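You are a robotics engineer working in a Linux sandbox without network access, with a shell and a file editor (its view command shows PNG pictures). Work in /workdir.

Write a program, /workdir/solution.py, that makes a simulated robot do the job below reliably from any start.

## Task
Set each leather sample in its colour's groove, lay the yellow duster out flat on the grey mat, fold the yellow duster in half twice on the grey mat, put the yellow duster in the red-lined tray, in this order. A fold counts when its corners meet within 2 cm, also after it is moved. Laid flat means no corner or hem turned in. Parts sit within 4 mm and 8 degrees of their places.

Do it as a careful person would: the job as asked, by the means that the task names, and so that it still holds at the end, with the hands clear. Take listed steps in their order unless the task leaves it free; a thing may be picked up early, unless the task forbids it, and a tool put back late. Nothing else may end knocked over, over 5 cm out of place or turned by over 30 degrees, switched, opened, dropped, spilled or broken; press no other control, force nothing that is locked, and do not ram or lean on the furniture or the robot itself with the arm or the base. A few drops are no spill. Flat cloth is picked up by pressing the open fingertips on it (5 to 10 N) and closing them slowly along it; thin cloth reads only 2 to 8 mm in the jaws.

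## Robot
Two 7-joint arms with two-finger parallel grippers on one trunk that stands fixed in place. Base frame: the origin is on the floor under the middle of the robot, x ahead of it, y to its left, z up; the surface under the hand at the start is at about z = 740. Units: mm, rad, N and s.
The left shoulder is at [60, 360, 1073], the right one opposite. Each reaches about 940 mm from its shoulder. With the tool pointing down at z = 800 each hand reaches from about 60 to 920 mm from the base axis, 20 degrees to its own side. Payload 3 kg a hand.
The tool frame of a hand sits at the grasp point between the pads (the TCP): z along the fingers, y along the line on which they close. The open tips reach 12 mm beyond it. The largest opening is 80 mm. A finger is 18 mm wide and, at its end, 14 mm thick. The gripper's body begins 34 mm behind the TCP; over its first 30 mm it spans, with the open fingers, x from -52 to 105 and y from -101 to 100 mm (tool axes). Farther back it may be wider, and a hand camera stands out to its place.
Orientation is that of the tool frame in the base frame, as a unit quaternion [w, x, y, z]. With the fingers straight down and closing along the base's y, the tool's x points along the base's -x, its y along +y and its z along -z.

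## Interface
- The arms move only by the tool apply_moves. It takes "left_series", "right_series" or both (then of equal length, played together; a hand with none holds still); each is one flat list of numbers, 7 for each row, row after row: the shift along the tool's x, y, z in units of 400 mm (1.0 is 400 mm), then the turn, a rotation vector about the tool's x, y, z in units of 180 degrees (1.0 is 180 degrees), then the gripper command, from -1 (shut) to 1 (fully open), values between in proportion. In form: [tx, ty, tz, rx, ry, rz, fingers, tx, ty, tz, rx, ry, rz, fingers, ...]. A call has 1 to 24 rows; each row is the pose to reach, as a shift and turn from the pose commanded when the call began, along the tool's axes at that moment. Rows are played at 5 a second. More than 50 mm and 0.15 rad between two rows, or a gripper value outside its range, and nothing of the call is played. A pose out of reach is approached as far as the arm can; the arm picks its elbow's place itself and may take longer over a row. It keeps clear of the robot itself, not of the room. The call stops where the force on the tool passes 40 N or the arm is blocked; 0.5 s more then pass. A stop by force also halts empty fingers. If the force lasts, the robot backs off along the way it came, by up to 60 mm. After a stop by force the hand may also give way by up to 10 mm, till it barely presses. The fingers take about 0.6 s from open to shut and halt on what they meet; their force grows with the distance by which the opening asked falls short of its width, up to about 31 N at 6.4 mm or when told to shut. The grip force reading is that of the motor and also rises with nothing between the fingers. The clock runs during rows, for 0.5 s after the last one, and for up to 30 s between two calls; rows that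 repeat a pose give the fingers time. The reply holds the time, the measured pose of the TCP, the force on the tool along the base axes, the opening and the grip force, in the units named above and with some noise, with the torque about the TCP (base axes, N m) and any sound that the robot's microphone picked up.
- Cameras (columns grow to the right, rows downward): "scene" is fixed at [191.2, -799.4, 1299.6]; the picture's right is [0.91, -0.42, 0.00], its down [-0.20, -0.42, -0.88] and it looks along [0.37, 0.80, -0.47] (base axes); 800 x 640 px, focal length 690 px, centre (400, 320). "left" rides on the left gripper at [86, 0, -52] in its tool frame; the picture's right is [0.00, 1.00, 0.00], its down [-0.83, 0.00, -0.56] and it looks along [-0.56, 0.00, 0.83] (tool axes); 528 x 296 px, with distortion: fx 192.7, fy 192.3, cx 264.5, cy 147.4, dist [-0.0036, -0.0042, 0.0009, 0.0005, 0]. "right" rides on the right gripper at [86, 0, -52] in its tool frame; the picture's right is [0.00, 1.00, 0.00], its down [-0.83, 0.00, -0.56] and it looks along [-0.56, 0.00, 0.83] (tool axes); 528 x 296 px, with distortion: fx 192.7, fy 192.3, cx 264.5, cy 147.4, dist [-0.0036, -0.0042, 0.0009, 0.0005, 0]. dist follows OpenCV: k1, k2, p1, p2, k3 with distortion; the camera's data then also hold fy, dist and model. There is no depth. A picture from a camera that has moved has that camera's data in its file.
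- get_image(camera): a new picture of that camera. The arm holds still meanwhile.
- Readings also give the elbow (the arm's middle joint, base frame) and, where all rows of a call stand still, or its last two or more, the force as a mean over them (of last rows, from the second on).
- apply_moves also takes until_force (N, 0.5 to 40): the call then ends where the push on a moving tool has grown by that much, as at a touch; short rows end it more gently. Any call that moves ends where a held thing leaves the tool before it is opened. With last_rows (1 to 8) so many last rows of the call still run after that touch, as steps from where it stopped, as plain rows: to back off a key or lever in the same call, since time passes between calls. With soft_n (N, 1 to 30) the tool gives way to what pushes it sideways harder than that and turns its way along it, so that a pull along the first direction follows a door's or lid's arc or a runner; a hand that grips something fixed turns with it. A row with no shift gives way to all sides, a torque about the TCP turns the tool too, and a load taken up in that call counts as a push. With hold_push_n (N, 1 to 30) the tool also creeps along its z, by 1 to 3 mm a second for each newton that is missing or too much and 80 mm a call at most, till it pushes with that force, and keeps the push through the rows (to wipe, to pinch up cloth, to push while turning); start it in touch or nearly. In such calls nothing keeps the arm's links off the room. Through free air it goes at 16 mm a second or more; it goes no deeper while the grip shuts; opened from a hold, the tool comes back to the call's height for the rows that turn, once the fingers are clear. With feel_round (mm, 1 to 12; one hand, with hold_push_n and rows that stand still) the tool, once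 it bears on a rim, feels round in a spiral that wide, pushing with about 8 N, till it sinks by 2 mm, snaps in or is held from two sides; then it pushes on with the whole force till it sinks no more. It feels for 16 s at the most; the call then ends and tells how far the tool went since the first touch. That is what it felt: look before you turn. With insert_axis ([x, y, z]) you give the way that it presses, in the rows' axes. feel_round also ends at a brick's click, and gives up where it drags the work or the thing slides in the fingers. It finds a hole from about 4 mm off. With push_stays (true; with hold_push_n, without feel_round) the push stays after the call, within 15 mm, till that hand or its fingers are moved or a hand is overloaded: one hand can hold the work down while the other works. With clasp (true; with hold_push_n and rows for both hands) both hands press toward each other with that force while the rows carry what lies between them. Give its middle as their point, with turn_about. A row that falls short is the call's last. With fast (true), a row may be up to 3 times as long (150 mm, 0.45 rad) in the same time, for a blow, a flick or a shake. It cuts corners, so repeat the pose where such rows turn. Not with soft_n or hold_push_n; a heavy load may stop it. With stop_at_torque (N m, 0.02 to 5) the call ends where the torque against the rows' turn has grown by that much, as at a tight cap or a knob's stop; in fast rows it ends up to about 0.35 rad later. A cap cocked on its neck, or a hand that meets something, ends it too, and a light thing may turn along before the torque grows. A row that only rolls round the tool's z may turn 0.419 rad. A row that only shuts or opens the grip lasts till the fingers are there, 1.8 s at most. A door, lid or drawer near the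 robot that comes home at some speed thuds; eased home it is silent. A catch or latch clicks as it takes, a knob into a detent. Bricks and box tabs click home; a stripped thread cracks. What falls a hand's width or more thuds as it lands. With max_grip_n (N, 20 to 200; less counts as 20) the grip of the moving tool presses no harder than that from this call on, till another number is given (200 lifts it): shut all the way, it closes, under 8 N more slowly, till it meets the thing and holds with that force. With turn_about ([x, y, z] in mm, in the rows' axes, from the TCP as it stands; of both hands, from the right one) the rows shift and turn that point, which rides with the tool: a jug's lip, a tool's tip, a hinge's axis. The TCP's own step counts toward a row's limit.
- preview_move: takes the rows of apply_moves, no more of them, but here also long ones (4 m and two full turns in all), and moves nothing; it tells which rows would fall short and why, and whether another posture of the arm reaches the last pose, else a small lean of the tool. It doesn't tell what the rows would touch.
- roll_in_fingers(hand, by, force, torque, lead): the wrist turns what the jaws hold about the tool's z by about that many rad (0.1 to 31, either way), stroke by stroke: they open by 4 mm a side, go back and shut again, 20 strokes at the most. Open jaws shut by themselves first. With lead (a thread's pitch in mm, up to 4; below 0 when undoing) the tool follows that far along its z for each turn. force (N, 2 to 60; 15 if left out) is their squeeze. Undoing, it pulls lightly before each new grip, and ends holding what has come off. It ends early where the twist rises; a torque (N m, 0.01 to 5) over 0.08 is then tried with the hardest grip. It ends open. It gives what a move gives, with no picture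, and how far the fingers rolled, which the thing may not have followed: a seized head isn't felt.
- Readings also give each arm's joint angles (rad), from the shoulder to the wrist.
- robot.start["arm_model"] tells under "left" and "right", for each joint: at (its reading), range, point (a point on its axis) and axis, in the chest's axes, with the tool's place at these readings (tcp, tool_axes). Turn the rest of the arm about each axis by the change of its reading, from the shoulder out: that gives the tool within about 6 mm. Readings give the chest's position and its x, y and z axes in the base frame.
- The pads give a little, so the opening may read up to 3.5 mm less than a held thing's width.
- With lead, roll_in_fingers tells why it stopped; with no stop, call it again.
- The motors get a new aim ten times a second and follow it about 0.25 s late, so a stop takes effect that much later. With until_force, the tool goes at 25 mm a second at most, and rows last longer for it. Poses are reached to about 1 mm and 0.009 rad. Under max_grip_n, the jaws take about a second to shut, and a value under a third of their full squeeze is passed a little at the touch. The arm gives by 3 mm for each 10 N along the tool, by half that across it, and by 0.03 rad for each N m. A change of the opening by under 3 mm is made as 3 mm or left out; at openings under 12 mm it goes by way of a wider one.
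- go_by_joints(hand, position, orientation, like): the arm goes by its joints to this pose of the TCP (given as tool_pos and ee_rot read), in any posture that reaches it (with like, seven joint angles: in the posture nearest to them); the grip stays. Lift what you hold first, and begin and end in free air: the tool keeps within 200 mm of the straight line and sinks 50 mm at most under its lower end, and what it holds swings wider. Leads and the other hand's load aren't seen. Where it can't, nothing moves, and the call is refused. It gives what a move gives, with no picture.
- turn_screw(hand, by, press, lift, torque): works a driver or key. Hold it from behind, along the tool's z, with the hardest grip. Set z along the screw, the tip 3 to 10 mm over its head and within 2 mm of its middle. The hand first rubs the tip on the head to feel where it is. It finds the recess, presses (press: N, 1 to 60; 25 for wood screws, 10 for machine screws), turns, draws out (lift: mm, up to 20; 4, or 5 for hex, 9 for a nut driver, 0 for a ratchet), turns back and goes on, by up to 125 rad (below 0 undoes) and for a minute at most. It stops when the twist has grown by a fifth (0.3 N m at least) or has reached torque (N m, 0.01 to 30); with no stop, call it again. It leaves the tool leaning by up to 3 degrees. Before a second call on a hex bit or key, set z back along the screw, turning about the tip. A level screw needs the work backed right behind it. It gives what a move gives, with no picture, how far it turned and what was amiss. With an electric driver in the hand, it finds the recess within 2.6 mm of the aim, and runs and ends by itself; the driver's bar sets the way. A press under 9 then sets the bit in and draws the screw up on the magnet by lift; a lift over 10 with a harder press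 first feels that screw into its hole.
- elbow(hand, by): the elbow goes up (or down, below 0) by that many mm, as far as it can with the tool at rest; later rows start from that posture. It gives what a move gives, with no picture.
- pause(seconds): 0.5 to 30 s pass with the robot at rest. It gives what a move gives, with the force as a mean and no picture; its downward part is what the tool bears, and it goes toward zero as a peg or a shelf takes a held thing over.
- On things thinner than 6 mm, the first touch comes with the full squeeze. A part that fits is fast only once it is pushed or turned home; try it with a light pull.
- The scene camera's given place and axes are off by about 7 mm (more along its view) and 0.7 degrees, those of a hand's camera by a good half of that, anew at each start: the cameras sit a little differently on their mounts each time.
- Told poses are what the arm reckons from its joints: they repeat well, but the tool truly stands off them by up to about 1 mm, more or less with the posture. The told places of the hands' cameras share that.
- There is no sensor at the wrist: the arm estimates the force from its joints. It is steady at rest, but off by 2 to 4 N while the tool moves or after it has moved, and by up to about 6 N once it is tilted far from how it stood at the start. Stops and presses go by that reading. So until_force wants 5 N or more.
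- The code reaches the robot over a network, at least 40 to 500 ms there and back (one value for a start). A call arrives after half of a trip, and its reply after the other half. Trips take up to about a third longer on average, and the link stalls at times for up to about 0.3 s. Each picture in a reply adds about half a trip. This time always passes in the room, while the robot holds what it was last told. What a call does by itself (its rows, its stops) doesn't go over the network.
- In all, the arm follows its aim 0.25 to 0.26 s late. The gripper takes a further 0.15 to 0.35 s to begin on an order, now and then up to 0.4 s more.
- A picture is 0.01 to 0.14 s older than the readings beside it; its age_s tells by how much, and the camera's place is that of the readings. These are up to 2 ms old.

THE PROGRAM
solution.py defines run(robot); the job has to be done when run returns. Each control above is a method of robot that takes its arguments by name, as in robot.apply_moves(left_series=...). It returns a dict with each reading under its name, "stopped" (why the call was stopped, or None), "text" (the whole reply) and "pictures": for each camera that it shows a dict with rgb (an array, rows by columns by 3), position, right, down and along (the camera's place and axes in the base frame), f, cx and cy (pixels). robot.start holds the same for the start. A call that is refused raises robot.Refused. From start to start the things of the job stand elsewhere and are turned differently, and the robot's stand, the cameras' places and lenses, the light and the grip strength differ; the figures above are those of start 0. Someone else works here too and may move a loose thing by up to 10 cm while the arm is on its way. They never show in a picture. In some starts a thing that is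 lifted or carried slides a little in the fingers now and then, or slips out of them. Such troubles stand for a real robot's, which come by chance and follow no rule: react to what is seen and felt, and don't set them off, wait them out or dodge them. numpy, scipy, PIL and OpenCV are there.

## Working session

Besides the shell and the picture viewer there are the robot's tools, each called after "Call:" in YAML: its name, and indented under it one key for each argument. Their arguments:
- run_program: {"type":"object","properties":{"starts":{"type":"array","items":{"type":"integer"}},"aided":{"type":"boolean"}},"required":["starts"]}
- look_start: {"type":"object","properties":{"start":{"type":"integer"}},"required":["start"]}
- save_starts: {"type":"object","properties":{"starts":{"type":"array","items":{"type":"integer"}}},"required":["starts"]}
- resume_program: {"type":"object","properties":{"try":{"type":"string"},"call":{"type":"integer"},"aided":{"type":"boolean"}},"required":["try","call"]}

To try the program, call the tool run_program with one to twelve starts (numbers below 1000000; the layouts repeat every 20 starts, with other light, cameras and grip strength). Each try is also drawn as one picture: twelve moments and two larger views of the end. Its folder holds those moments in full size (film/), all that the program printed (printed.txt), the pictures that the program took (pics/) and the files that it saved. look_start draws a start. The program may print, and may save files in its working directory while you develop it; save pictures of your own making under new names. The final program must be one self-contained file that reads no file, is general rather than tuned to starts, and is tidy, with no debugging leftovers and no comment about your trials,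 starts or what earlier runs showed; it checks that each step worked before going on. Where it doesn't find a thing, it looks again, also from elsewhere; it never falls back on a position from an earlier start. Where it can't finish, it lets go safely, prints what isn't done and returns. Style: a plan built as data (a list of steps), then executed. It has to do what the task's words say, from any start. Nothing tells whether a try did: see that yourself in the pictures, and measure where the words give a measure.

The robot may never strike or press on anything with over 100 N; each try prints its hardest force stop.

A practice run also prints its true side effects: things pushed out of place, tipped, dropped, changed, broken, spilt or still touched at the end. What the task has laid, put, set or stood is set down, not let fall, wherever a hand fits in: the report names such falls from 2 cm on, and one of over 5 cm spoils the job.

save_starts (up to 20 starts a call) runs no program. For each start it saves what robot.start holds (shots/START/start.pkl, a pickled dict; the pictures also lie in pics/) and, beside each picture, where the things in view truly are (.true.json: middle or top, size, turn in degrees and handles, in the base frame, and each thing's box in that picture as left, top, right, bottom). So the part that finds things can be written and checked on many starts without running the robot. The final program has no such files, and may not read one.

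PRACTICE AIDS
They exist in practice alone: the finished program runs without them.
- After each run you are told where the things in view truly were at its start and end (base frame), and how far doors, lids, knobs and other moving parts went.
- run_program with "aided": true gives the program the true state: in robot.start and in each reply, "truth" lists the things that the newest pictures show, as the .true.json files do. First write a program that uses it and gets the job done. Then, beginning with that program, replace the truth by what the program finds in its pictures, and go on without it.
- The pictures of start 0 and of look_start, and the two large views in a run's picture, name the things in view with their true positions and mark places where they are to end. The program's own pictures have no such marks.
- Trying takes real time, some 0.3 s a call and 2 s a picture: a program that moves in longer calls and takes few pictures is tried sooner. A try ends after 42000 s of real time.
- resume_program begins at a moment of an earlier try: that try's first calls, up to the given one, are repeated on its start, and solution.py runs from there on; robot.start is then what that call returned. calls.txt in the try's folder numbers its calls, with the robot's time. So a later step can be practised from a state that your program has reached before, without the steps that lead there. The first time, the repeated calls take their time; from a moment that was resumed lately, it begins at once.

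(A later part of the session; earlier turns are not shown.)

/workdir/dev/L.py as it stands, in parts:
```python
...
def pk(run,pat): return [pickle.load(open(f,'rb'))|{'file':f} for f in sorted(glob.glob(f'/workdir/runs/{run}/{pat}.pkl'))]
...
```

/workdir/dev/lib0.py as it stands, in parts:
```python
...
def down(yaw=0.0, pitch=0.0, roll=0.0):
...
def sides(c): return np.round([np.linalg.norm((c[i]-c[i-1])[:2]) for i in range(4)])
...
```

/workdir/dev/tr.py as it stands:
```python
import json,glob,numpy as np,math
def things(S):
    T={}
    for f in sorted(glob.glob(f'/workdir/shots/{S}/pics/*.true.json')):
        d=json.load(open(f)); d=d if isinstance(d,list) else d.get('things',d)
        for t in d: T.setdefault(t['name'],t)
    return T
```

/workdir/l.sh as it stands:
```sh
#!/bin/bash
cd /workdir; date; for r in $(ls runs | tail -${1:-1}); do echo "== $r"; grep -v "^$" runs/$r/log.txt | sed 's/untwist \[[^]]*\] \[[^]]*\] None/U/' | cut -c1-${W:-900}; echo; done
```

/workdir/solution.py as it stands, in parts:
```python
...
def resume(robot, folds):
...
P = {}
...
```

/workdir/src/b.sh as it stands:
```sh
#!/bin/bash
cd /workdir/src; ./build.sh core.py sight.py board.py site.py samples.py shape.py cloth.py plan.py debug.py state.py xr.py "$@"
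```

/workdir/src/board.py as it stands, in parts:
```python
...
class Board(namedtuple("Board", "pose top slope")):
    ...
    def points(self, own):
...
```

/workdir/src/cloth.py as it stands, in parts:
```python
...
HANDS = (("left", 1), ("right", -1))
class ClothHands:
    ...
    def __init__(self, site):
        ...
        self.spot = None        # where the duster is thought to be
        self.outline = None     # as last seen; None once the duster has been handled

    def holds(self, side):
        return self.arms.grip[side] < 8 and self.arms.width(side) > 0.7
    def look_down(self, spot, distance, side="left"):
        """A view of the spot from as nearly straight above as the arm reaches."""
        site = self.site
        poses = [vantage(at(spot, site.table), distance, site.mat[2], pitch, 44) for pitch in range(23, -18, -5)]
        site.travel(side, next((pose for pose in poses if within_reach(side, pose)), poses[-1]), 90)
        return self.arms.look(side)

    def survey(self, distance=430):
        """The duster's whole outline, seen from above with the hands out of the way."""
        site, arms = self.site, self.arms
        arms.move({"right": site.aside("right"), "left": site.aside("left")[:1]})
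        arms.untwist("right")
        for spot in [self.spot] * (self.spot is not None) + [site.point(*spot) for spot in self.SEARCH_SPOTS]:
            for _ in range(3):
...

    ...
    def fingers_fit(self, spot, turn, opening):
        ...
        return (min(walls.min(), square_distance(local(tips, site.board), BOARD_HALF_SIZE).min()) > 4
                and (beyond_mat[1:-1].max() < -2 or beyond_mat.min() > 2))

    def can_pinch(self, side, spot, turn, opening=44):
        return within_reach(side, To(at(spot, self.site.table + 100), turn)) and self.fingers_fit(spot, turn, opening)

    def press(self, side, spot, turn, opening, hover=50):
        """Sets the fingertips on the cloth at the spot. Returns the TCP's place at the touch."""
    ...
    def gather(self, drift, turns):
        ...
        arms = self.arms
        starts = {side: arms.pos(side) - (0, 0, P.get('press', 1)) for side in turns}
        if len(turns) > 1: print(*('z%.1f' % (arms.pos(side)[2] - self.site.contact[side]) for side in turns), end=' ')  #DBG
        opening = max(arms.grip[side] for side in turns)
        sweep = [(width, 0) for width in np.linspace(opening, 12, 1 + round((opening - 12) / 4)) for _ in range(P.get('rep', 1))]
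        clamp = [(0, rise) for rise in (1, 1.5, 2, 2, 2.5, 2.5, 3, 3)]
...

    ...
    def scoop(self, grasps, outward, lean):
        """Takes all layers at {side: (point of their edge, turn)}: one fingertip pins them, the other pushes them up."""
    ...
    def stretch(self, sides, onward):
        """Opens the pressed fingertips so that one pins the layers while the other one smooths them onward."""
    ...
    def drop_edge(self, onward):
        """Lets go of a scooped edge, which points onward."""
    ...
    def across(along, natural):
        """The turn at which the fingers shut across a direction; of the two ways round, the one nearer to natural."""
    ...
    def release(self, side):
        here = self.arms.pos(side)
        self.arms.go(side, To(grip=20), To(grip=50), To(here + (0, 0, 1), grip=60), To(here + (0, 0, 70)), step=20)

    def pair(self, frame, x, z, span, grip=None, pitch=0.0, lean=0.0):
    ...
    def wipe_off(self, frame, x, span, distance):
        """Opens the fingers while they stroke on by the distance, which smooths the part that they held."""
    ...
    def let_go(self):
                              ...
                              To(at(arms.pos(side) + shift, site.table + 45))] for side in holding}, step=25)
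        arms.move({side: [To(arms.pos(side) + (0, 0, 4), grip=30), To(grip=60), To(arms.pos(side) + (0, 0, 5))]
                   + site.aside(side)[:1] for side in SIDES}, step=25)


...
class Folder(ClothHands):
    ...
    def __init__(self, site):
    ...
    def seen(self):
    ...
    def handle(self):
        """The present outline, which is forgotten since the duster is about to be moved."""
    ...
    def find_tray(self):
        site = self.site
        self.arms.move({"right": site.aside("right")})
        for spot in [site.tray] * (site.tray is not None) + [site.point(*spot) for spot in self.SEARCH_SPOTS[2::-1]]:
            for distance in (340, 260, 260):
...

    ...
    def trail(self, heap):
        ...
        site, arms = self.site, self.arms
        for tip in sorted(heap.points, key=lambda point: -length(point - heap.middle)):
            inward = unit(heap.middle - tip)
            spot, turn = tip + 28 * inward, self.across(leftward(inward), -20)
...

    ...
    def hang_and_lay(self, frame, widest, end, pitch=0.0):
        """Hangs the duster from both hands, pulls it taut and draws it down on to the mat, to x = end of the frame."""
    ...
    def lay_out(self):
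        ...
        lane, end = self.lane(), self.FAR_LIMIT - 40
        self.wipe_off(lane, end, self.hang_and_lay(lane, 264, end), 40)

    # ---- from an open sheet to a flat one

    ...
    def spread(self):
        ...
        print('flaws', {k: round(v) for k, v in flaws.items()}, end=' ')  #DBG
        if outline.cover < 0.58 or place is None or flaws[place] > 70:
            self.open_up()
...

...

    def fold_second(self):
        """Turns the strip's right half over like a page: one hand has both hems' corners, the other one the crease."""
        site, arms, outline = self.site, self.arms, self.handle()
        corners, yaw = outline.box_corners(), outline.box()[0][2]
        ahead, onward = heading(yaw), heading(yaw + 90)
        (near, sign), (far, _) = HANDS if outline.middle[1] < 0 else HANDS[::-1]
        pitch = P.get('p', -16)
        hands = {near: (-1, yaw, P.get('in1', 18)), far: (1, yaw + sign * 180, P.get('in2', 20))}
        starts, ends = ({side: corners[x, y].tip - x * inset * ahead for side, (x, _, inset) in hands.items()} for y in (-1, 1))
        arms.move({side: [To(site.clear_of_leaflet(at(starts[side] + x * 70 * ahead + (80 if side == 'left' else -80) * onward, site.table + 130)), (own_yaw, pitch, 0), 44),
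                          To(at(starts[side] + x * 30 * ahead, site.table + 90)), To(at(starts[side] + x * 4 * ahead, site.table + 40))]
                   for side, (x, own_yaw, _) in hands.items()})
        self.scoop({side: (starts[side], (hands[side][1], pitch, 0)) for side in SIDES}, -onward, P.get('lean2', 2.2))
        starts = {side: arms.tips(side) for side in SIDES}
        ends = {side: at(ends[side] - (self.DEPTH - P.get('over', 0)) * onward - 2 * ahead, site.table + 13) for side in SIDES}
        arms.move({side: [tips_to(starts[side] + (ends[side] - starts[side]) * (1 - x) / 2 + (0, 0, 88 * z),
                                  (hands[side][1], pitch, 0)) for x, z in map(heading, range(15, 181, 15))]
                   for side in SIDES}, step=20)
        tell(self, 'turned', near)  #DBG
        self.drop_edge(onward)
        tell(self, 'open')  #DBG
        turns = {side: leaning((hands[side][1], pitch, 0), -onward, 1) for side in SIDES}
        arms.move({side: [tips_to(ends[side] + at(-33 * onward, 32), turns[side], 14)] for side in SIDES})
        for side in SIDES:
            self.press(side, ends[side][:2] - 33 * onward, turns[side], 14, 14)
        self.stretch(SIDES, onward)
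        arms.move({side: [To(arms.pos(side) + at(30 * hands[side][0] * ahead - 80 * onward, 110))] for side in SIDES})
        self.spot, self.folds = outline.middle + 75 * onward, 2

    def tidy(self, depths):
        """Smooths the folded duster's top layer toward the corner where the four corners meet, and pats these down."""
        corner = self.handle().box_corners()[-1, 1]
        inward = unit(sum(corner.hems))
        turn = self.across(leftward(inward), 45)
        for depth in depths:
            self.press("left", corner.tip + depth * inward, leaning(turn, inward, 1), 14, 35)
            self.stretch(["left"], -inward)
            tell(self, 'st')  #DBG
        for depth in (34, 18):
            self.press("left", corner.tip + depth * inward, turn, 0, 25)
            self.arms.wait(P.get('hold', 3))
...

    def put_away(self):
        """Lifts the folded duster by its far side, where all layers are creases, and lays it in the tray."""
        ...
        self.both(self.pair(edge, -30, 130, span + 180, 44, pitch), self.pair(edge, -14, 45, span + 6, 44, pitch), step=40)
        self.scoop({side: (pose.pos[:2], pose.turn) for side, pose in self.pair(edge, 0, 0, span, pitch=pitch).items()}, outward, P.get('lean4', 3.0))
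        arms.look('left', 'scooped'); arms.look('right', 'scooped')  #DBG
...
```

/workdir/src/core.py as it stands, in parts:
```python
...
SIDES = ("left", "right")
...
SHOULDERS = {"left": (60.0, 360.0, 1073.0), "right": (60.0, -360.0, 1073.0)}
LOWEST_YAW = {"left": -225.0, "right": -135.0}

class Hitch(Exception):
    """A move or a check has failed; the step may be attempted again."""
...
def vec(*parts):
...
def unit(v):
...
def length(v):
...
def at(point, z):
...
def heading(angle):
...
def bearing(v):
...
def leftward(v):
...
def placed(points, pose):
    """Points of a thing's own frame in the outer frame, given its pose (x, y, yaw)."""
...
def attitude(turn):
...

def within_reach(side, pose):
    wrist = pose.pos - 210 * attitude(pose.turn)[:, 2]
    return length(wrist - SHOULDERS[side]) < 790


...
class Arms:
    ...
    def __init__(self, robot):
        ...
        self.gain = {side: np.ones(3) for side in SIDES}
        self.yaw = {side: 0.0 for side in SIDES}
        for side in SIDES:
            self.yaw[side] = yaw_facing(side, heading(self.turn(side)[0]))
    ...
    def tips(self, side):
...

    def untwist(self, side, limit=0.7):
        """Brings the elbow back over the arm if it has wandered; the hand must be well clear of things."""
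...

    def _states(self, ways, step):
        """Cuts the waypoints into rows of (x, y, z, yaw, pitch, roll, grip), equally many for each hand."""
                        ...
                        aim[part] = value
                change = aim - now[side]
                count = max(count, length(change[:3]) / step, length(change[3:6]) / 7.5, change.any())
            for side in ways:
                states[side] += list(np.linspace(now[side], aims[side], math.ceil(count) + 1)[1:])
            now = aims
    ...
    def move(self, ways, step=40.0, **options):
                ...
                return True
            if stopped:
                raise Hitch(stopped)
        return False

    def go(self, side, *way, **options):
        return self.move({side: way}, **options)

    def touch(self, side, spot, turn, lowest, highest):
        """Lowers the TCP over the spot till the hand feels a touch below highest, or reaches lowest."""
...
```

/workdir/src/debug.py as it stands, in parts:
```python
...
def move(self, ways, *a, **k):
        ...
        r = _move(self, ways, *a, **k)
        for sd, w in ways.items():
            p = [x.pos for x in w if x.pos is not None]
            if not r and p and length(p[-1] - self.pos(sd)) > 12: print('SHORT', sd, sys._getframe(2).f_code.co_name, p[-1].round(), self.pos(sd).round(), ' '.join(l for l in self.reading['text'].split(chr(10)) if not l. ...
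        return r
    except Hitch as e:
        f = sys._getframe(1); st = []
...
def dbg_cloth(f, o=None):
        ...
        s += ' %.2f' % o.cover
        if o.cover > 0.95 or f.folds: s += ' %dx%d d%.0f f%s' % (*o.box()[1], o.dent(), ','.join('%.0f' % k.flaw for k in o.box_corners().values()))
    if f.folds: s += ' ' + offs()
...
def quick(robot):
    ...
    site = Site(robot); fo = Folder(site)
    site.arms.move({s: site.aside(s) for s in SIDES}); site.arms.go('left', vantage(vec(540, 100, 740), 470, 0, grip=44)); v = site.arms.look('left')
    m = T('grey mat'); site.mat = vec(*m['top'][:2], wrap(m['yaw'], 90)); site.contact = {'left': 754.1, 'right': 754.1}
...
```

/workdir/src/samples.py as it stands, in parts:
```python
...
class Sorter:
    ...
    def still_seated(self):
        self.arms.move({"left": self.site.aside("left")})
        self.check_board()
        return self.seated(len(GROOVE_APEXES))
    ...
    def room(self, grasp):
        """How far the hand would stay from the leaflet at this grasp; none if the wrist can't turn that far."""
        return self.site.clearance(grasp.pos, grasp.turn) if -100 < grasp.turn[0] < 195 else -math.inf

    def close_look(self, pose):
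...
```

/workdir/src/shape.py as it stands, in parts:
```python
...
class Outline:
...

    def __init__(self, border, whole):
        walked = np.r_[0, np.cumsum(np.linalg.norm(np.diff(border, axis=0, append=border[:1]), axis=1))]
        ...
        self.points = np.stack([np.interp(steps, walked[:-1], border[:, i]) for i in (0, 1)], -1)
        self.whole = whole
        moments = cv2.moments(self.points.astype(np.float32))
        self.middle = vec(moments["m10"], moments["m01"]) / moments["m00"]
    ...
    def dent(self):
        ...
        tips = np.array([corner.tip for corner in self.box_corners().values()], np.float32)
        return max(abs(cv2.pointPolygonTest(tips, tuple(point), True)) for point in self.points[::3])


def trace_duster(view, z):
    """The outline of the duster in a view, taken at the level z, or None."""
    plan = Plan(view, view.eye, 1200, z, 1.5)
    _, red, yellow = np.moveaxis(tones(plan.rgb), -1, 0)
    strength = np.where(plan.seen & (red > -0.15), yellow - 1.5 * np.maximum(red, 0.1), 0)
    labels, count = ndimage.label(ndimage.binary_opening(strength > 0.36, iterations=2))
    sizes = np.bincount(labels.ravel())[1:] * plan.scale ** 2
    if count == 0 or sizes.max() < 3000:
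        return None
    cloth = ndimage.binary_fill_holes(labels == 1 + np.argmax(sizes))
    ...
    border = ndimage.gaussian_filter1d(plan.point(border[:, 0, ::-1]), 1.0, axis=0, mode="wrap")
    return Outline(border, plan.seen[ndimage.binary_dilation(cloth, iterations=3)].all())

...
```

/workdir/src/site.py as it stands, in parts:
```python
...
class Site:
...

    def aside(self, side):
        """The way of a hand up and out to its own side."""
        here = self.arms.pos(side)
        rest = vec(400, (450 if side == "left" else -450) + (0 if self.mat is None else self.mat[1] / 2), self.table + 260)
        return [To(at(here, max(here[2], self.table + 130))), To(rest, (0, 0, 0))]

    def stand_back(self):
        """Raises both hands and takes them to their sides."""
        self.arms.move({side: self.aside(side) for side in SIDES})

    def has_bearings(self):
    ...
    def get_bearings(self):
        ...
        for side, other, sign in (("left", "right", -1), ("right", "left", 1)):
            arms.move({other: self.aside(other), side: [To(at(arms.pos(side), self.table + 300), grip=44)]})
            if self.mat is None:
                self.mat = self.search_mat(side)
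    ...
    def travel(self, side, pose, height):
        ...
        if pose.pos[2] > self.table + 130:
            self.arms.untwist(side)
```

```bash
cd /workdir/src && cat > x21.py <<'EOF'
def run(robot):
  try:
    site, fo = quick(robot); a = site.arms
    fr = np.r_[site.point(-60, -40)[:2], -90.0]
    def poses(span, pl, pr, z=150):
        return {'left': tips_to(at(placed(vec(0, span/2), fr), 740+z), (-180, pl, 0), 44), 'right': tips_to(at(placed(vec(0, -span/2), fr), 740+z), (0, pr, 0), 44)}
    site.stand_back()
    for pl, pr in ((-16,-16),(-13,-13),(-10,-16),(-7,-19),(-10,-10),(-4,-16),(0,-16),(-7,-7)):
      try:
        a.move({s: [p] for s, p in poses(260, pl, pr).items()})
        a.move({s: [p] for s, p in poses(190, pl, pr).items()})
        a.move({s: [p] for s, p in poses(70, pl, pr).items()}, 2.1)
      except Hitch: pass
      print(pl, pr, length(a.tips('left') - a.tips('right')), a.turn('left'), a.turn('right'), a.tips('left'), a.tips('right'))
      a.move({s: [p] for s, p in poses(260, pl, pr).items()})
  except Exception as e: print(traceback.format_exc()[-500:])
EOF
./b.sh x21.py
```

```text
built
```

Call:
run_program:
  starts: [8]
  aided: true

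```text
start 8: the program ran to its end; ended at 95 s after 44 calls; force stops 0; side effects: none; picture: runs/097_start8/film.png
truly, at the start (base frame, mm): grooved sample board middle [512.0, -200.0, 748.0], turned 109.0 degrees; tan leather sample middle [776.0, -293.0, 745.0], turned -94.0 degrees; black leather sample middle [656.0, -348.0, 745.0], turned -92.0 degrees; red leather sample middle [795.0, -345.0, 745.0], turned -91.0 degrees; teal leather sample middle [474.0, -371.0, 745.0], turned -101.0 degrees; brown studded leather sample middle [714.0, -391.0, 745.0], turned 93.0 degrees; silver glitter leather sample middle [668.0, -302.0, 745.0], turned -100.0 degrees; pink glitter leather sample middle [775.0, -244.0, 745.0], turned 105.0 degrees; yellow duster middle [827.0, 297.0, 759.0], its own corners [[906.0, 349.0, 741.0], [915.0, 251.0, 748.0], [754.0, 309.0, 743.0], [841.0, 380.0, 741.0]], 26% lying open; grey mat top [617.0, 10.0, 742.0], turned 90.0 degrees; cloth tray top [532.0, 339.0, 744.0], turned -91.0 degrees; pink tin middle [557.0, -755.0, 755.0], turned -90.0 degrees; red-lined tray middle [532.0, 339.0, 752.0], turned -91.0 degrees; folded teal t-shirt middle [573.0, -552.0, 771.0], turned -89.0 degrees; folded teal t-shirt middle [576.0, -548.0, 750.0], turned -91.0 degrees
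truly, at the end (base frame, mm): grooved sample board middle [512.0, -200.0, 748.0], turned 109.0 degrees; tan leather sample middle [776.0, -293.0, 745.0], turned -94.0 degrees; black leather sample middle [656.0, -348.0, 745.0], turned -92.0 degrees; red leather sample middle [795.0, -345.0, 745.0], turned -91.0 degrees; teal leather sample middle [474.0, -371.0, 745.0], turned -101.0 degrees; brown studded leather sample middle [714.0, -391.0, 745.0], turned 93.0 degrees; silver glitter leather sample middle [668.0, -302.0, 745.0], turned -100.0 degrees; pink glitter leather sample middle [775.0, -244.0, 745.0], turned 105.0 degrees; yellow duster middle [827.0, 297.0, 759.0], its own corners [[906.0, 349.0, 741.0], [915.0, 251.0, 748.0], [754.0, 309.0, 743.0], [841.0, 380.0, 741.0]], 26% lying open; grey mat top [617.0, 10.0, 742.0], turned 90.0 degrees; cloth tray top [532.0, 339.0, 744.0], turned -91.0 degrees; sample leaflet middle [961.0, -277.0, 873.0], turned -88.0 degrees; red-lined tray middle [532.0, 339.0, 752.0], turned -91.0 degrees
```

```bash
cd /workdir && W=300 ./l.sh | grep -v STOP
```

```text
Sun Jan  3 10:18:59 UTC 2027
== 097_start8
-16 -16 68.91789722050481 [-180.   -16.1    0. ] [ -0.12 -16.44   0.02] [591.59 -29.1  889.88] [522.68 -30.2  890.1 ]
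-13 -13 85.18561335872363 [-179.65  -13.33   -0.04] [ -0.13 -13.1    0.13] [599.96 -30.61 890.13] [514.79 -29.48 889.82]
-10 -16 85.9821371435809 [-179.9    -9.98    0.22] [ -0.13 -15.98   0.13] [600.27 -30.05 890.59] [514.29 -29.68 890.18]
-7 -19 84.15431230469996 [-180.45   -7.     -0.09] [ -0.06 -19.23   0.36] [598.5  -30.47 890.09] [514.35 -29.83 890.19]
-10 -10 113.41113105719921 [-179.86  -10.21   -0.24] [ 0.14 -9.87 -0.24] [613.42 -29.65 889.89] [500.01 -29.85 889.68]
-4 -16 113.7029850033773 [-179.89   -4.01   -0.  ] [  0.02 -15.74  -0.12] [614.84 -29.7  890.03] [501.14 -29.92 889.66]
0 -16 125.89088695421437 [-180.23    0.12    0.23] [  0.15 -16.21  -0.25] [619.72 -29.75 889.9 ] [493.83 -30.05 889.79]
-7 -7 137.88132266262647 [-179.78   -7.11    0.22] [-0.11 -7.   -0.11] [626.78 -30.25 890.29] [488.9  -29.83 889.79]
```

```bash
cd /workdir/src && cp cloth.py cloth_v4.bak && python3 - <<'EOF'
import re
def sub(f, a, b, n=1):
    s = open(f).read(); assert s.count(a) >= 1, (f, a); 
    if n: assert s.count(a) == n, (f, a, s.count(a))
    open(f, 'w').write(s.replace(a, b))
sub('core.py', '''def within_reach(side, pose):
    wrist = pose.pos - 210 * attitude(pose.turn)[:, 2]
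    return length(wrist - SHOULDERS[side]) < 790
''', '''def overreach(side, pos, turn):
    """How far, and which way, the wrist would lie outside the shell that the arm reaches with ease."""
    along = attitude(turn)[:, 2]
    arm = pos - WRIST_BEHIND * along - SHOULDERS[side]
    arm -= WRIST_ASIDE * unit(arm - (arm @ along) * along)
    return arm - np.clip(length(arm), *WRIST_RANGE) * unit(arm)


def within_reach(side, pose):
    return length(overreach(side, pose.pos, pose.turn)) < 0.5
''')
sub('core.py', '''LOWEST_YAW = {''', '''WRIST_BEHIND, WRIST_ASIDE = 207.0, 88.0     # the wrist's place from the TCP, along and across the fingers
WRIST_RANGE = (226.0, 714.0)                # from the shoulder
LOWEST_YAW = {''')
s = open('core.py').read()
i, j = s.index('    def untwist('), s.index('    def _states(')
s = s[:i] + '''    def untwist(self, side, pose):
        """If the arm has wandered into an awkward posture, takes it by its joints to the pose, with the elbow up."""
        joints = self.reading[side + "_joint angles"]
        if abs(joints[2]) < 0.7 and abs(joints[4]) < 1.4 and side not in self.stuck:
            return
        pos = pose.pos - overreach(side, pose.pos, pose.turn)
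        offset, mirror = (pos - SHOULDERS[side])[:2], -1 if side == "left" else 1
        upright = [mirror * math.radians(bearing(offset)), (length(offset) - 520) / 400, 0, joints[3], 0, 1.0,
                   mirror * math.radians(bearing(offset) - pose.turn[0])]
        x, y, z, w = Rotation.from_matrix(attitude(pose.turn)).as_quat().tolist()
        self.stuck.discard(side)
        try:
            self.reading = self.robot.go_by_joints(hand=side, position=pos.tolist(), orientation=[w, x, y, z], like=upright)
            self.yaw[side] = pose.turn[0]
        except self.robot.Refused:
            print('refused', end=' ')  #DBG
            self.reading = self.robot.elbow(hand=side, by=200)
        print('untwist', joints, self.reading[side + "_joint angles"], self.reading['stopped'], end=' ')  #DBG

''' + s[j:]
open('core.py', 'w').write(s)
sub('core.py', '''        self.yaw = {side: 0.0 for side in SIDES}
''', '''        self.stuck = set()      # the arms that have fallen short of a pose
        self.yaw = {side: 0.0 for side in SIDES}
''')
sub('core.py', '''                change = aim - now[side]
                count = max(count, length(change[:3]) / step, length(change[3:6]) / 7.5, change.any())
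''', '''                aim[:3] -= overreach(side, aim[:3], aim[3:6])
                change = aim - now[side]
                count = max(count, length(change[:3]) / step, length(change[3:6]) / 7.5, length(change) > 1e-6)
''')
sub('core.py', '''math.ceil(count) + 1)[1:])''', '''math.ceil(count - 1e-6) + 1)[1:])''')
sub('core.py', '''            if stopped:
                raise Hitch(stopped)
''', '''            if stopped:
                raise Hitch(stopped)
            short = {side for side in ways if length(self.pos(side) - part[side][-1][:3]) > 15}
            self.stuck |= short
            if short:
                print('SHORT', [(s, part[s][-1].round(), self.pos(s).round(), self.reading[s + "_joint angles"]) for s in short], ' '.join(l for l in self.reading['text'].split(chr(10)) if not l.startswith(('left_', 'right_', 'time', 'chest', 'truth')))[:200])  #DBG
                raise Hitch("an arm can't follow the way")
''')
sub('site.py', '''    def aside(self, side):
        """The way of a hand up and out to its own side."""
        here = self.arms.pos(side)
        rest = vec(400, (450 if side == "left" else -450) + (0 if self.mat is None else self.mat[1] / 2), self.table + 260)
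        return [To(at(here, max(here[2], self.table + 130))), To(rest, (0, 0, 0))]

    def stand_back(self):
        """Raises both hands and takes them to their sides."""
        self.arms.move({side: self.aside(side) for side in SIDES})
''', '''    def raised(self, side, height=130):
        """The hand's place, but at least that high over the table."""
        here = self.arms.pos(side)
        return at(here, max(here[2], self.table + height))

    def rest(self, side):
        """The pose in which a hand waits, out on its own side."""
        y = (450 if side == "left" else -450) + (0 if self.mat is None else self.mat[1] / 2)
        return To(vec(400, y, self.table + 260), (0, 0, 0))

    def stand_back(self, sides=SIDES):
        """Raises both hands, and takes the given ones to their rest."""
        self.arms.move({side: [To(self.raised(side))] for side in SIDES})
        for side in SIDES:
            self.arms.untwist(side, self.rest(side))
        self.arms.move({side: [self.rest(side)] for side in sides})
''')
sub('site.py', '''            arms.move({other: self.aside(other), side: [To(at(arms.pos(side), self.table + 300), grip=44)]})
''', '''            self.stand_back([other])
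            arms.go(side, To(self.raised(side, 300), grip=44))
''')
sub('site.py', '''        here = self.arms.pos(side)
        raised = at(here, max(here[2], self.table + height))
''', '''        raised = self.raised(side, height)
''')
sub('site.py', '''self.arms.untwist(side)
''', '''self.arms.untwist(side, pose)
''')
sub('samples.py', '''        self.arms.move({"left": self.site.aside("left")})
''', '''        self.site.stand_back(["left"])
''')
sub('samples.py', '''        """How far the hand would stay from the leaflet at this grasp; none if the wrist can't turn that far."""
        return self.site.clearance(grasp.pos, grasp.turn) if -100 < grasp.turn[0] < 195 else -math.inf
''', '''        """How far the hand would stay from the leaflet at this grasp; none if the arm can't reach it."""
        feasible = -100 < grasp.turn[0] < 195 and within_reach(self.HAND, grasp)
        return self.site.clearance(grasp.pos, grasp.turn) if feasible else -math.inf
''')
sub('cloth.py', '''        site, arms = self.site, self.arms
        arms.move({"right": site.aside("right"), "left": site.aside("left")[:1]})
        arms.untwist("right")
''', '''        site = self.site
        site.stand_back(["right"])
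''')
sub('cloth.py', '''        self.arms.move({"right": site.aside("right")})
''', '''        site.stand_back(["right"])
''')
sub('cloth.py', '''To(arms.pos(side) + (0, 0, 5))]
                   + site.aside(side)[:1] for side in SIDES}, step=25)''', '''To(arms.pos(side) + (0, 0, 5)),
                          To(site.raised(side))] for side in SIDES}, step=25)''')
sub('debug.py', '''site.arms.move({s: site.aside(s) for s in SIDES})''', 'site.stand_back()')
s = open('debug.py').read()
i, j = s.index('        for sd, w in ways.items():'), s.index('        return r\n    except Hitch')
open('debug.py', 'w').write(s[:i] + s[j:])
EOF
grep -n "aside(" core.py site.py samples.py cloth.py plan.py debug.py xr.py; cat board.py | head -120
```

```text
# ---------------------------------------------------------------- seeing: board, samples and leaflet

# A sample and its groove are arcs. In their own frame the apex is the origin and the ends curve toward +x.
ARC_RADIUS = 110.0
SAMPLE_HALF_LENGTH, SAMPLE_HALF_WIDTH, SAMPLE_HEIGHT = 43.0, 3.0, 10.0
GROOVE_HALF_SPAN, GROOVE_HALF_WIDTH, GROOVE_DEPTH = 44.5, 3.9, 5.0
GROOVE_APEXES = -78.5 + 25.0 * np.arange(7)
DOT_FROM_APEX = vec(7.5, -53.5)
BOARD_HALF_SIZE = vec(98, 64)
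BOARD_HEIGHT = 13.0
LEAFLET_HALF_WIDTH, LEAFLET_SLOPE = 210.0, 0.73
TABLE_TONE, GROOVE_TONE = vec(-0.3, 0.06, 0.18), vec(-1.1, 0.05, 0.09)


def arc_points(along):
    angle = np.asarray(along, float) / ARC_RADIUS
    return ARC_RADIUS * np.stack([1 - np.cos(angle), np.sin(angle)], -1)


def arc_distance(points, half_width=SAMPLE_HALF_WIDTH):
    """Signed distance from a sample's footprint, positive outside."""
    x, y = ARC_RADIUS - points[..., 0], points[..., 1]
    return np.maximum(np.abs(np.hypot(x, y) - ARC_RADIUS) - half_width,
                      np.abs(np.arctan2(y, x)) * ARC_RADIUS - SAMPLE_HALF_LENGTH)


class Board(namedtuple("Board", "pose top slope")):
    """The board's pose, and the height and slopes (along its own axes) of its top."""

    def points(self, own):
        own = np.asarray(own, float)
        return np.concatenate([placed(own, self.pose), (self.top + own @ self.slope)[..., None]], -1)

    def groove(self, number):
        """The pose of a groove's apex, and the height of the board's top there."""
        x, y, z = self.points(vec(GROOVE_APEXES[number], 0))
        return vec(x, y, self.pose[2]), z

    def patch_tones(self, view, patch, height=0.0):
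        """The mean colour at these points, given from a groove's apex, for each groove."""
        pixels = view.project(self.points([patch + (x, 0) for x in GROOVE_APEXES]) + (0, 0, height))
        return tones(view.colours(pixels).mean(1)) - (view.white(), 0, 0)

    def dot_tones(self, view):
        return self.patch_tones(view, DOT_FROM_APEX + [(x, y) for x in (-2.5, 0, 2.5) for y in (-2.5, 0, 2.5)])

    def groove_tones(self, view):
        """The colour of what lies in each groove, at both ends and in the middle."""
        return np.stack([self.patch_tones(view, arc_points(np.arange(-8, 9) + along), 3) for along in (-30, 0, 30)], 1)


def spot_board(view, table, near=None):
    """The rough pose of the board, by its grooves in the wood, or None; near is kept unless it fits clearly worse."""
    top = table + BOARD_HEIGHT
    plan = Plan(view, view.eye, 800, top, 2.5) if near is None else Plan(view, near, 520, top, 2.0)
    light, red, yellow = np.moveaxis(tones(plan.rgb), -1, 0)
    wood = (light > view.white() - 0.65) & (red > 0.12) & (red < 0.36) & (yellow > 0.32) & (yellow < 0.72)

    def shape(points):
        outside = square_distance(points, BOARD_HALF_SIZE)
        groove = np.min([arc_distance(points - (x, 0), GROOVE_HALF_WIDTH) for x in GROOVE_APEXES], axis=0)
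        return (share((outside < 0) & (groove > 1)) - 1.2 * share(groove < -0.5)
                - 0.5 * share((outside > 8) & (outside < 24)))

    yaws = range(0, 360, 3) if near is None else near[2] + np.arange(-45, 46, 3)
    response, yaws = plan.match(plan.seen * (2.0 * wood - 1), shape, 150, yaws)
    pose, score = plan.peak(response, yaws)
    spot_board.info = score  #DBG
    if near is not None and plan.sample(response, [near])[0] > score - 0.3:
        pose = near
    return Board(pose, top, np.zeros(2)) if score > (1.6 if near is None else 0.7) else None


def groove_outline(number):
    """Points along a groove's rim, in the board's frame, and the normals toward the wood."""
    along = np.linspace(-40, 40, 21)
    radial = np.stack([-np.cos(along / ARC_RADIUS), np.sin(along / ARC_RADIUS)], -1)
    ends = [(ARC_RADIUS - math.sqrt(ARC_RADIUS ** 2 - GROOVE_HALF_SPAN ** 2) + x, y * GROOVE_HALF_SPAN)
            for y in (1, -1) for x in (-1.5, 0, 1.5)]
    points = np.r_[arc_points(along) + GROOVE_HALF_WIDTH * radial, arc_points(along) - GROOVE_HALF_WIDTH * radial, ends]
    return points + (GROOVE_APEXES[number], 0), np.r_[radial, -radial, [(0, 1)] * 3, [(0, -1)] * 3]


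def fit_board(view, board, grooves, doubt):
    """Refines the board's pose on the rims of these empty grooves, or returns None if they are not there.

    doubt is how far (mm) the given pose may be off.
    """
    points, normals = (np.concatenate(part) for part in zip(*map(groove_outline, grooves)))
    known = np.r_[board.pose, board.top, board.slope]
    spread = doubt * vec(1, 1, 0.4, 0.3, 0.003, 0.003)
    guess = known.copy()

    def posed(guess):
        return Board(guess[:3], guess[3], guess[4:])

    def misfit(guess, index, pixels, noise):
        rim = posed(guess).points(points[index])
        beyond = ((local(view.on_level(pixels, rim[:, 2:]), guess[:3]) - points[index]) * normals[index]).sum(1)
        return np.r_[softened(beyond / noise), (guess - known) / spread]

    for reach, noise in ((4, 1.0), (2, 0.4), (1, 0.25)):
        rim = posed(guess).points(points)
        index, pixels = dark_edges(view, rim, placed(normals, vec(0, 0, guess[2])), reach, groove_to_wood)
        if len(index) < 12:
            return None
        fit = optimize.least_squares(misfit, guess, x_scale=spread, args=(index, pixels, noise))
        guess = fit.x
    agreeing = np.sum(np.abs(fit.fun[:len(index)]) < 1.2)
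    fit_board.info = (agreeing, view.shows(view.project(rim)).sum())  #DBG
    return posed(guess) if agreeing >= max(12, 0.45 * view.shows(view.project(rim)).sum()) else None


def groove_to_wood(dark, light):
    return (light[:, 0] - dark[:, 0] > 0.3) & (light[:, 2] > 0.25)


Sample = namedtuple("Sample", "pose tone quality")
```

```bash
cd /workdir/src && cat > ../dev/ed.py <<'EOF'
def sub(f, a, b, n=1):
    f = '/workdir/src/' + f
    s = open(f).read(); assert s.count(a) >= 1, (f, a)
    if n: assert s.count(a) == n, (f, a, s.count(a))
    open(f, 'w').write(s.replace(a, b))
def cut(f, a, b, new):
    """replace from a up to (not including) b; b None = to the end"""
    f = '/workdir/src/' + f
    s = open(f).read(); assert s.count(a) == 1, (a, s.count(a))
    i = s.index(a); j = len(s) if b is None else s.index(b, i + 1)
    open(f, 'w').write(s[:i] + new + s[j:])
EOF
PYTHONPATH=../dev python3 - <<'EOF'
from ed import *
sub('cloth.py', '''                and (beyond_mat[1:-1].max() < -2 or beyond_mat.min() > 2))''', '''                and (opening < 15 or beyond_mat[1:-1].max() < -2 or beyond_mat.min() > 2))''')
sub('cloth.py', '''To(at(spot, self.site.table + 100), turn)) and''', '''tips_to(at(spot, self.site.table), turn)) and''')
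sub('cloth.py', "P.get('press', 1)", "1")
sub('cloth.py', " for _ in range(P.get('rep', 1))", "")
sub('cloth.py', "P.get('lean4', 3.0)", "3.0")
sub('cloth.py', '''        self.outline = None     # as last seen; None once the duster has been handled
''', '''        self.outline = None     # as last seen; None once the duster has been handled
        self.hitches = 0        # since the duster was last laid out
''')
sub('cloth.py', '''        self.outline = None
        holding =''', '''        self.outline = None
        self.hitches += 1
        holding =''')
sub('cloth.py', '''        self.wipe_off(lane, end, self.hang_and_lay(lane, 264, end), 40)
''', '''        self.wipe_off(lane, end, self.hang_and_lay(lane, 264, end), 40)
        self.hitches = 0
''')
sub('cloth.py', '''        for tip in sorted(heap.points, key=lambda point: -length(point - heap.middle)):
''', '''        # A folded duster has its corners at the near left. After a hitch, another side is tried.
        bias = 0.2 * heading(135 + 100 * self.hitches)
        offsets = heap.points - heap.middle
        for tip in heap.points[np.argsort(-np.linalg.norm(offsets, axis=1) - offsets @ bias)]:
''')
sub('cloth.py', '''        if outline.cover < 0.58 or place is None or flaws[place] > 70:''', '''        if outline.cover < 0.58 or place is None or flaws[place] > 70 or self.hitches > 1:''')
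cut('cloth.py', '    def fold_second(', '    def put_away(', '''    def fold_second(self):
        """Turns the strip's right half over like a page: one hand has both hems' corners, the other one the crease."""
        site, arms, outline = self.site, self.arms, self.handle()
        corners, yaw = outline.box_corners(), outline.box()[0][2]
        ahead, onward = heading(yaw), heading(yaw + 90)
        (near, sign), (far, _) = HANDS if outline.middle[1] < 0 else HANDS[::-1]
        places, turns = {near: -1, far: 1}, {near: (yaw, -16, 0), far: (yaw + sign * 180, -9, 0)}
        starts, ends = ({side: corners[x, y].tip - (19 * x + 1) * ahead for side, x in places.items()} for y in (-1, 1))
        beside = {side: 70 * places[side] * ahead + 80 * sign * onward for side, sign in HANDS}
        arms.move({side: [To(site.clear_of_leaflet(at(starts[side] + beside[side], site.table + 130)), turns[side], 44),
                          To(at(starts[side] + 30 * x * ahead, site.table + 90)),
                          To(at(starts[side] + 4 * x * ahead + 14 * onward, site.table + 40))] for side, x in places.items()})
        self.scoop({side: (starts[side], turns[side]) for side in SIDES}, -onward, 2.2)
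        starts = {side: arms.tips(side) for side in SIDES}
        ends = {side: at(ends[side] - self.DEPTH * onward - 2 * ahead, site.table + 13) for side in SIDES}
        arms.move({side: [tips_to(starts[side] + (ends[side] - starts[side]) * (1 - x) / 2 + (0, 0, 88 * z), turns[side])
                          for x, z in map(heading, range(15, 181, 15))] for side in SIDES}, step=20)
        self.drop_edge(onward)
        tell(self, 'open')  #DBG
        turns = {side: leaning(turns[side], -onward, 1) for side in SIDES}
        arms.move({side: [tips_to(ends[side] + at(-33 * onward, 32), turns[side], 14)] for side in SIDES})
        for side in SIDES:
            self.press(side, ends[side][:2] - 33 * onward, turns[side], 14, 14)
        self.stretch(SIDES, onward)
        arms.move({side: [To(arms.pos(side) + at(30 * x * ahead - 80 * onward, 110))] for side, x in places.items()})
        self.spot, self.folds = outline.middle + 75 * onward, 2
        self.tidy()

    def tidy(self):
        """Smooths the folded duster's top layer toward the corner where the four corners meet, and pats these down."""
        outline = self.handle()
        corner = outline.box_corners()[-1, 1]
        inward = unit(outline.middle - corner.tip)
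        turn = self.across(leftward(inward), 45)
        for depth in (175, 130, 85) if outline.inner_edges() > 100 else (85,):
            self.press("left", corner.tip + depth * inward, leaning(turn, inward, 1), 14, 35)
            self.stretch(["left"], -inward)
        tell(self, 'st')  #DBG
        self.press("left", corner.tip + 18 * inward, turn, 0, 25)
        self.arms.wait(3)

''')
sub('shape.py', '''    def __init__(self, border, whole):''', '''    def __init__(self, border, whole, view, z):''')
sub('shape.py', '''        self.whole = whole
''', '''        self.whole, self.view, self.z = whole, view, z
''')
sub('shape.py', '''iterations=3)].all())''', '''iterations=3)].all(), view, z)''')
sub('shape.py', '''for point in self.points[::3])
''', '''for point in self.points[::3])

    def inner_edges(self):
        """The area (square mm) of dark lines well inside the outline, as cast by a turned-in corner or a short layer."""
        plan = Plan(self.view, self.middle, 400, self.z, 1.0)
        light = np.log(plan.rgb.mean(-1) + 8)
        xx, xy, yy = (ndimage.gaussian_filter(light, 1.8, order=order) for order in ((2, 0), (1, 1), (0, 2)))
        hollow = (xx + yy) / 2 + np.hypot((xx - yy) / 2, xy)
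        cells = np.round(self.points - plan.origin)[:, ::-1].astype(np.int32)
        depth = ndimage.distance_transform_edt(cv2.fillPoly(np.zeros(light.shape, np.uint8), [cells], 1))
        return int(np.sum((hollow > 0.0062) & (depth > 14)))
''')
sub('debug.py', """s += ' %dx%d d%.0f f%s' % (*o.box()[1], o.dent(), """, """s += ' %dx%d r%d d%.0f f%s' % (*o.box()[1], o.inner_edges(), o.dent(), """)
EOF
cat > x18.py <<'EOF'
def run(robot):
  try:
    site, fo, a = resume(robot, 1)
    fo.fold_second(); fo.seen()
    fo.put_away(); fo.tidy(); fo.seen(); a.wait(20); tell(fo, 'later')
  except Exception as e: print(traceback.format_exc()[-300:])
EOF
cat > final.sh <<'EOF'
#!/bin/bash
cd /workdir/src; cat core.py sight.py board.py site.py samples.py shape.py cloth.py plan.py | grep -v '#DBG$' > ../solution.py; python3 -m py_compile ../solution.py && echo built final
EOF
chmod +x final.sh; ./b.sh x18.py
```

```text
built
```

Call:
resume_program:
  try: "092_start8"
  call: 159
  aided: true

```text
start 8: the program ran to its end; ended at 386 s after 9 calls; force stops 0; side effects: none; picture: runs/098_start8/film.png
truly, at the start (base frame, mm): grooved sample board middle [512.0, -200.0, 748.0], turned 109.0 degrees; tan leather sample middle [776.0, -293.0, 745.0], turned -94.0 degrees; black leather sample middle [656.0, -348.0, 745.0], turned -92.0 degrees; red leather sample middle [795.0, -345.0, 745.0], turned -91.0 degrees; teal leather sample middle [474.0, -371.0, 745.0], turned -101.0 degrees; brown studded leather sample middle [714.0, -391.0, 745.0], turned 93.0 degrees; silver glitter leather sample middle [668.0, -302.0, 745.0], turned -100.0 degrees; pink glitter leather sample middle [775.0, -244.0, 745.0], turned 105.0 degrees; yellow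 duster middle [827.0, 297.0, 759.0], its own corners [[906.0, 349.0, 741.0], [915.0, 251.0, 748.0], [754.0, 309.0, 743.0], [841.0, 380.0, 741.0]], 26% lying open; grey mat top [617.0, 10.0, 742.0], turned 90.0 degrees; cloth tray top [532.0, 339.0, 744.0], turned -91.0 degrees; pink tin middle [557.0, -755.0, 755.0], turned -90.0 degrees; red-lined tray middle [532.0, 339.0, 752.0], turned -91.0 degrees; folded teal t-shirt middle [573.0, -552.0, 771.0], turned -89.0 degrees; folded teal t-shirt middle [576.0, -548.0, 750.0], turned -91.0 degrees
truly, at the end (base frame, mm): grooved sample board middle [512.0, -200.0, 748.0], turned 109.0 degrees; tan leather sample middle [776.0, -293.0, 745.0], turned -94.0 degrees; black leather sample middle [656.0, -348.0, 745.0], turned -92.0 degrees; red leather sample middle [795.0, -345.0, 745.0], turned -91.0 degrees; teal leather sample middle [474.0, -371.0, 745.0], turned -101.0 degrees; brown studded leather sample middle [714.0, -391.0, 745.0], turned 93.0 degrees; silver glitter leather sample middle [668.0, -302.0, 745.0], turned -100.0 degrees; pink glitter leather sample middle [775.0, -244.0, 745.0], turned 105.0 degrees; yellow duster middle [624.0, 67.0, 744.0], its own corners [[558.0, -84.0, 743.0], [556.0, -77.0, 749.0], [557.0, 218.0, 744.0], [555.0, 214.0, 742.0]], 50% lying open; grey mat top [617.0, 10.0, 742.0], turned 90.0 degrees; cloth tray top [532.0, 339.0, 744.0], turned -91.0 degrees; sample leaflet middle [961.0, -277.0, 873.0], turned -88.0 degrees; red-lined tray middle [532.0, 339.0, 752.0], turned -91.0 degrees
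```

```bash
cd /workdir && W=1500 ./l.sh
```

```text
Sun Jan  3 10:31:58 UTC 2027
== 098_start8
[2 0.49 150x300 r0 d8 f3,3,2,1 T2 2,4,2 T1 -2,7,6] STOP 385.8 ['fold_second:1777', 'run:2012', '<module>:75', '_run_code:88'] stopped in row 15 (left hand): the arm was blocked (arm near the other arm); the commanded pose is now the mea
^^^^^^^^^^^^^^^^^^^^
  File "solution.py", line 1921, in move
    r = _move(self, ways, *a, **k)
  File "solution.py", line 282, in move
    raise Hitch(stopped)
<run_path>.Hitch: stopped in row 15 (left hand): the arm was blocked (arm near the other arm); the commanded pose is now the measured one
```

View /workdir/runs/098_start8/film.png

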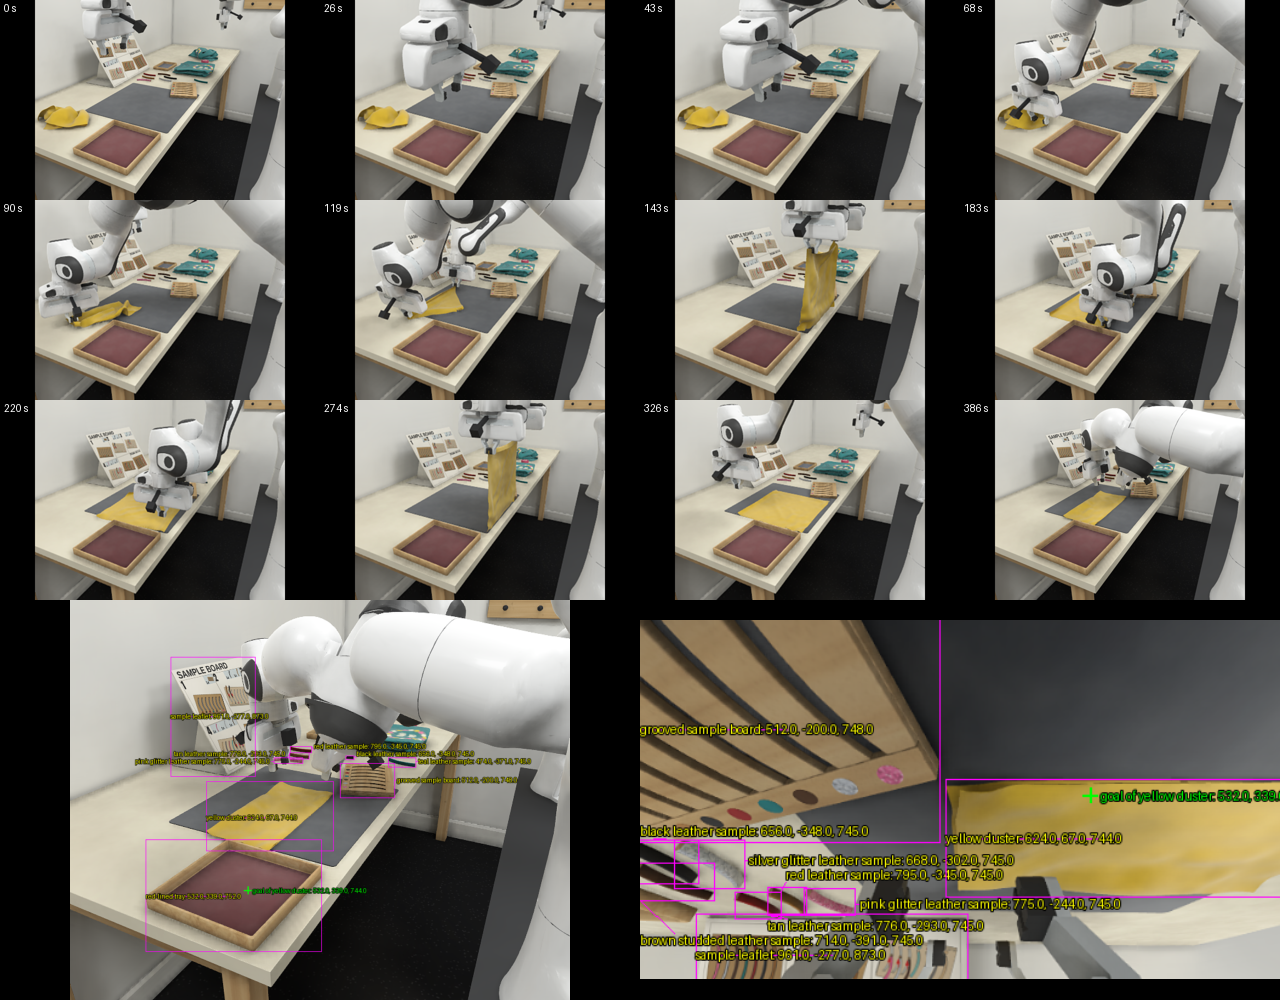

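```bash
cd /workdir && tail -12 runs/098_start8/calls.txt; ls runs/098_start8; cd dev; python3 -c "
from L import *
for d in pk('098_start8','*'): print({k:v for k,v in d['reading'].items() if 'joint' in k or 'pos' in k})"
```

```text
157 368.9 s apply_moves
158 372.7 s apply_moves
159 372.9 s get_image
160 373.1 s get_image
161 373.3 s get_image
162 374.2 s apply_moves
163 375.4 s apply_moves
164 375.6 s get_image
165 376.9 s apply_moves
166 377.0 s get_image
167 381.4 s apply_moves
168 385.8 s apply_moves
000_l_resume.pkl
001_l_fold_second.pkl
002_l_fold_second.pkl
calls.txt
film
film.png
log.txt
pics
printed.txt
solution.py
{'left_tool_pos': [691.6, 66.4, 918.4], 'left_joint angles': [0.344, 0.916, 0.08, 1.021, 0.091, 1.58, 0.389], 'right_tool_pos': [399.3, -442.8, 1000.9], 'right_joint angles': [-0.005, -0.539, -0.246, 2.78, -0.161, 0.897, -0.117], 'chest position': [-0.1, -0.0, 1072.9]}
{'left_tool_pos': [616.0, 67.8, 919.0], 'left_joint angles': [0.356, 0.628, 0.098, 1.52, 0.115, 1.361, 0.401], 'right_tool_pos': [400.2, -445.0, 999.8], 'right_joint angles': [-0.01, -0.539, -0.246, 2.787, -0.166, 0.88, -0.112], "left joints allow a turn about the tool's z of": [4.538, -1.745], 'chest position': [-0.2, -0.0, 1072.9]}
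{'left_tool_pos': [677.8, 69.5, 919.1], 'left_joint angles': [0.342, 0.846, 0.084, 1.143, 0.094, 1.527, 0.387], 'right_tool_pos': [400.0, -445.2, 999.8], 'right_joint angles': [-0.01, -0.539, -0.246, 2.787, -0.166, 0.88, -0.112], "left joints allow a turn about the tool's z of": [4.363, -1.745], 'chest position': [-0.4, -0.0, 1072.9]}
```

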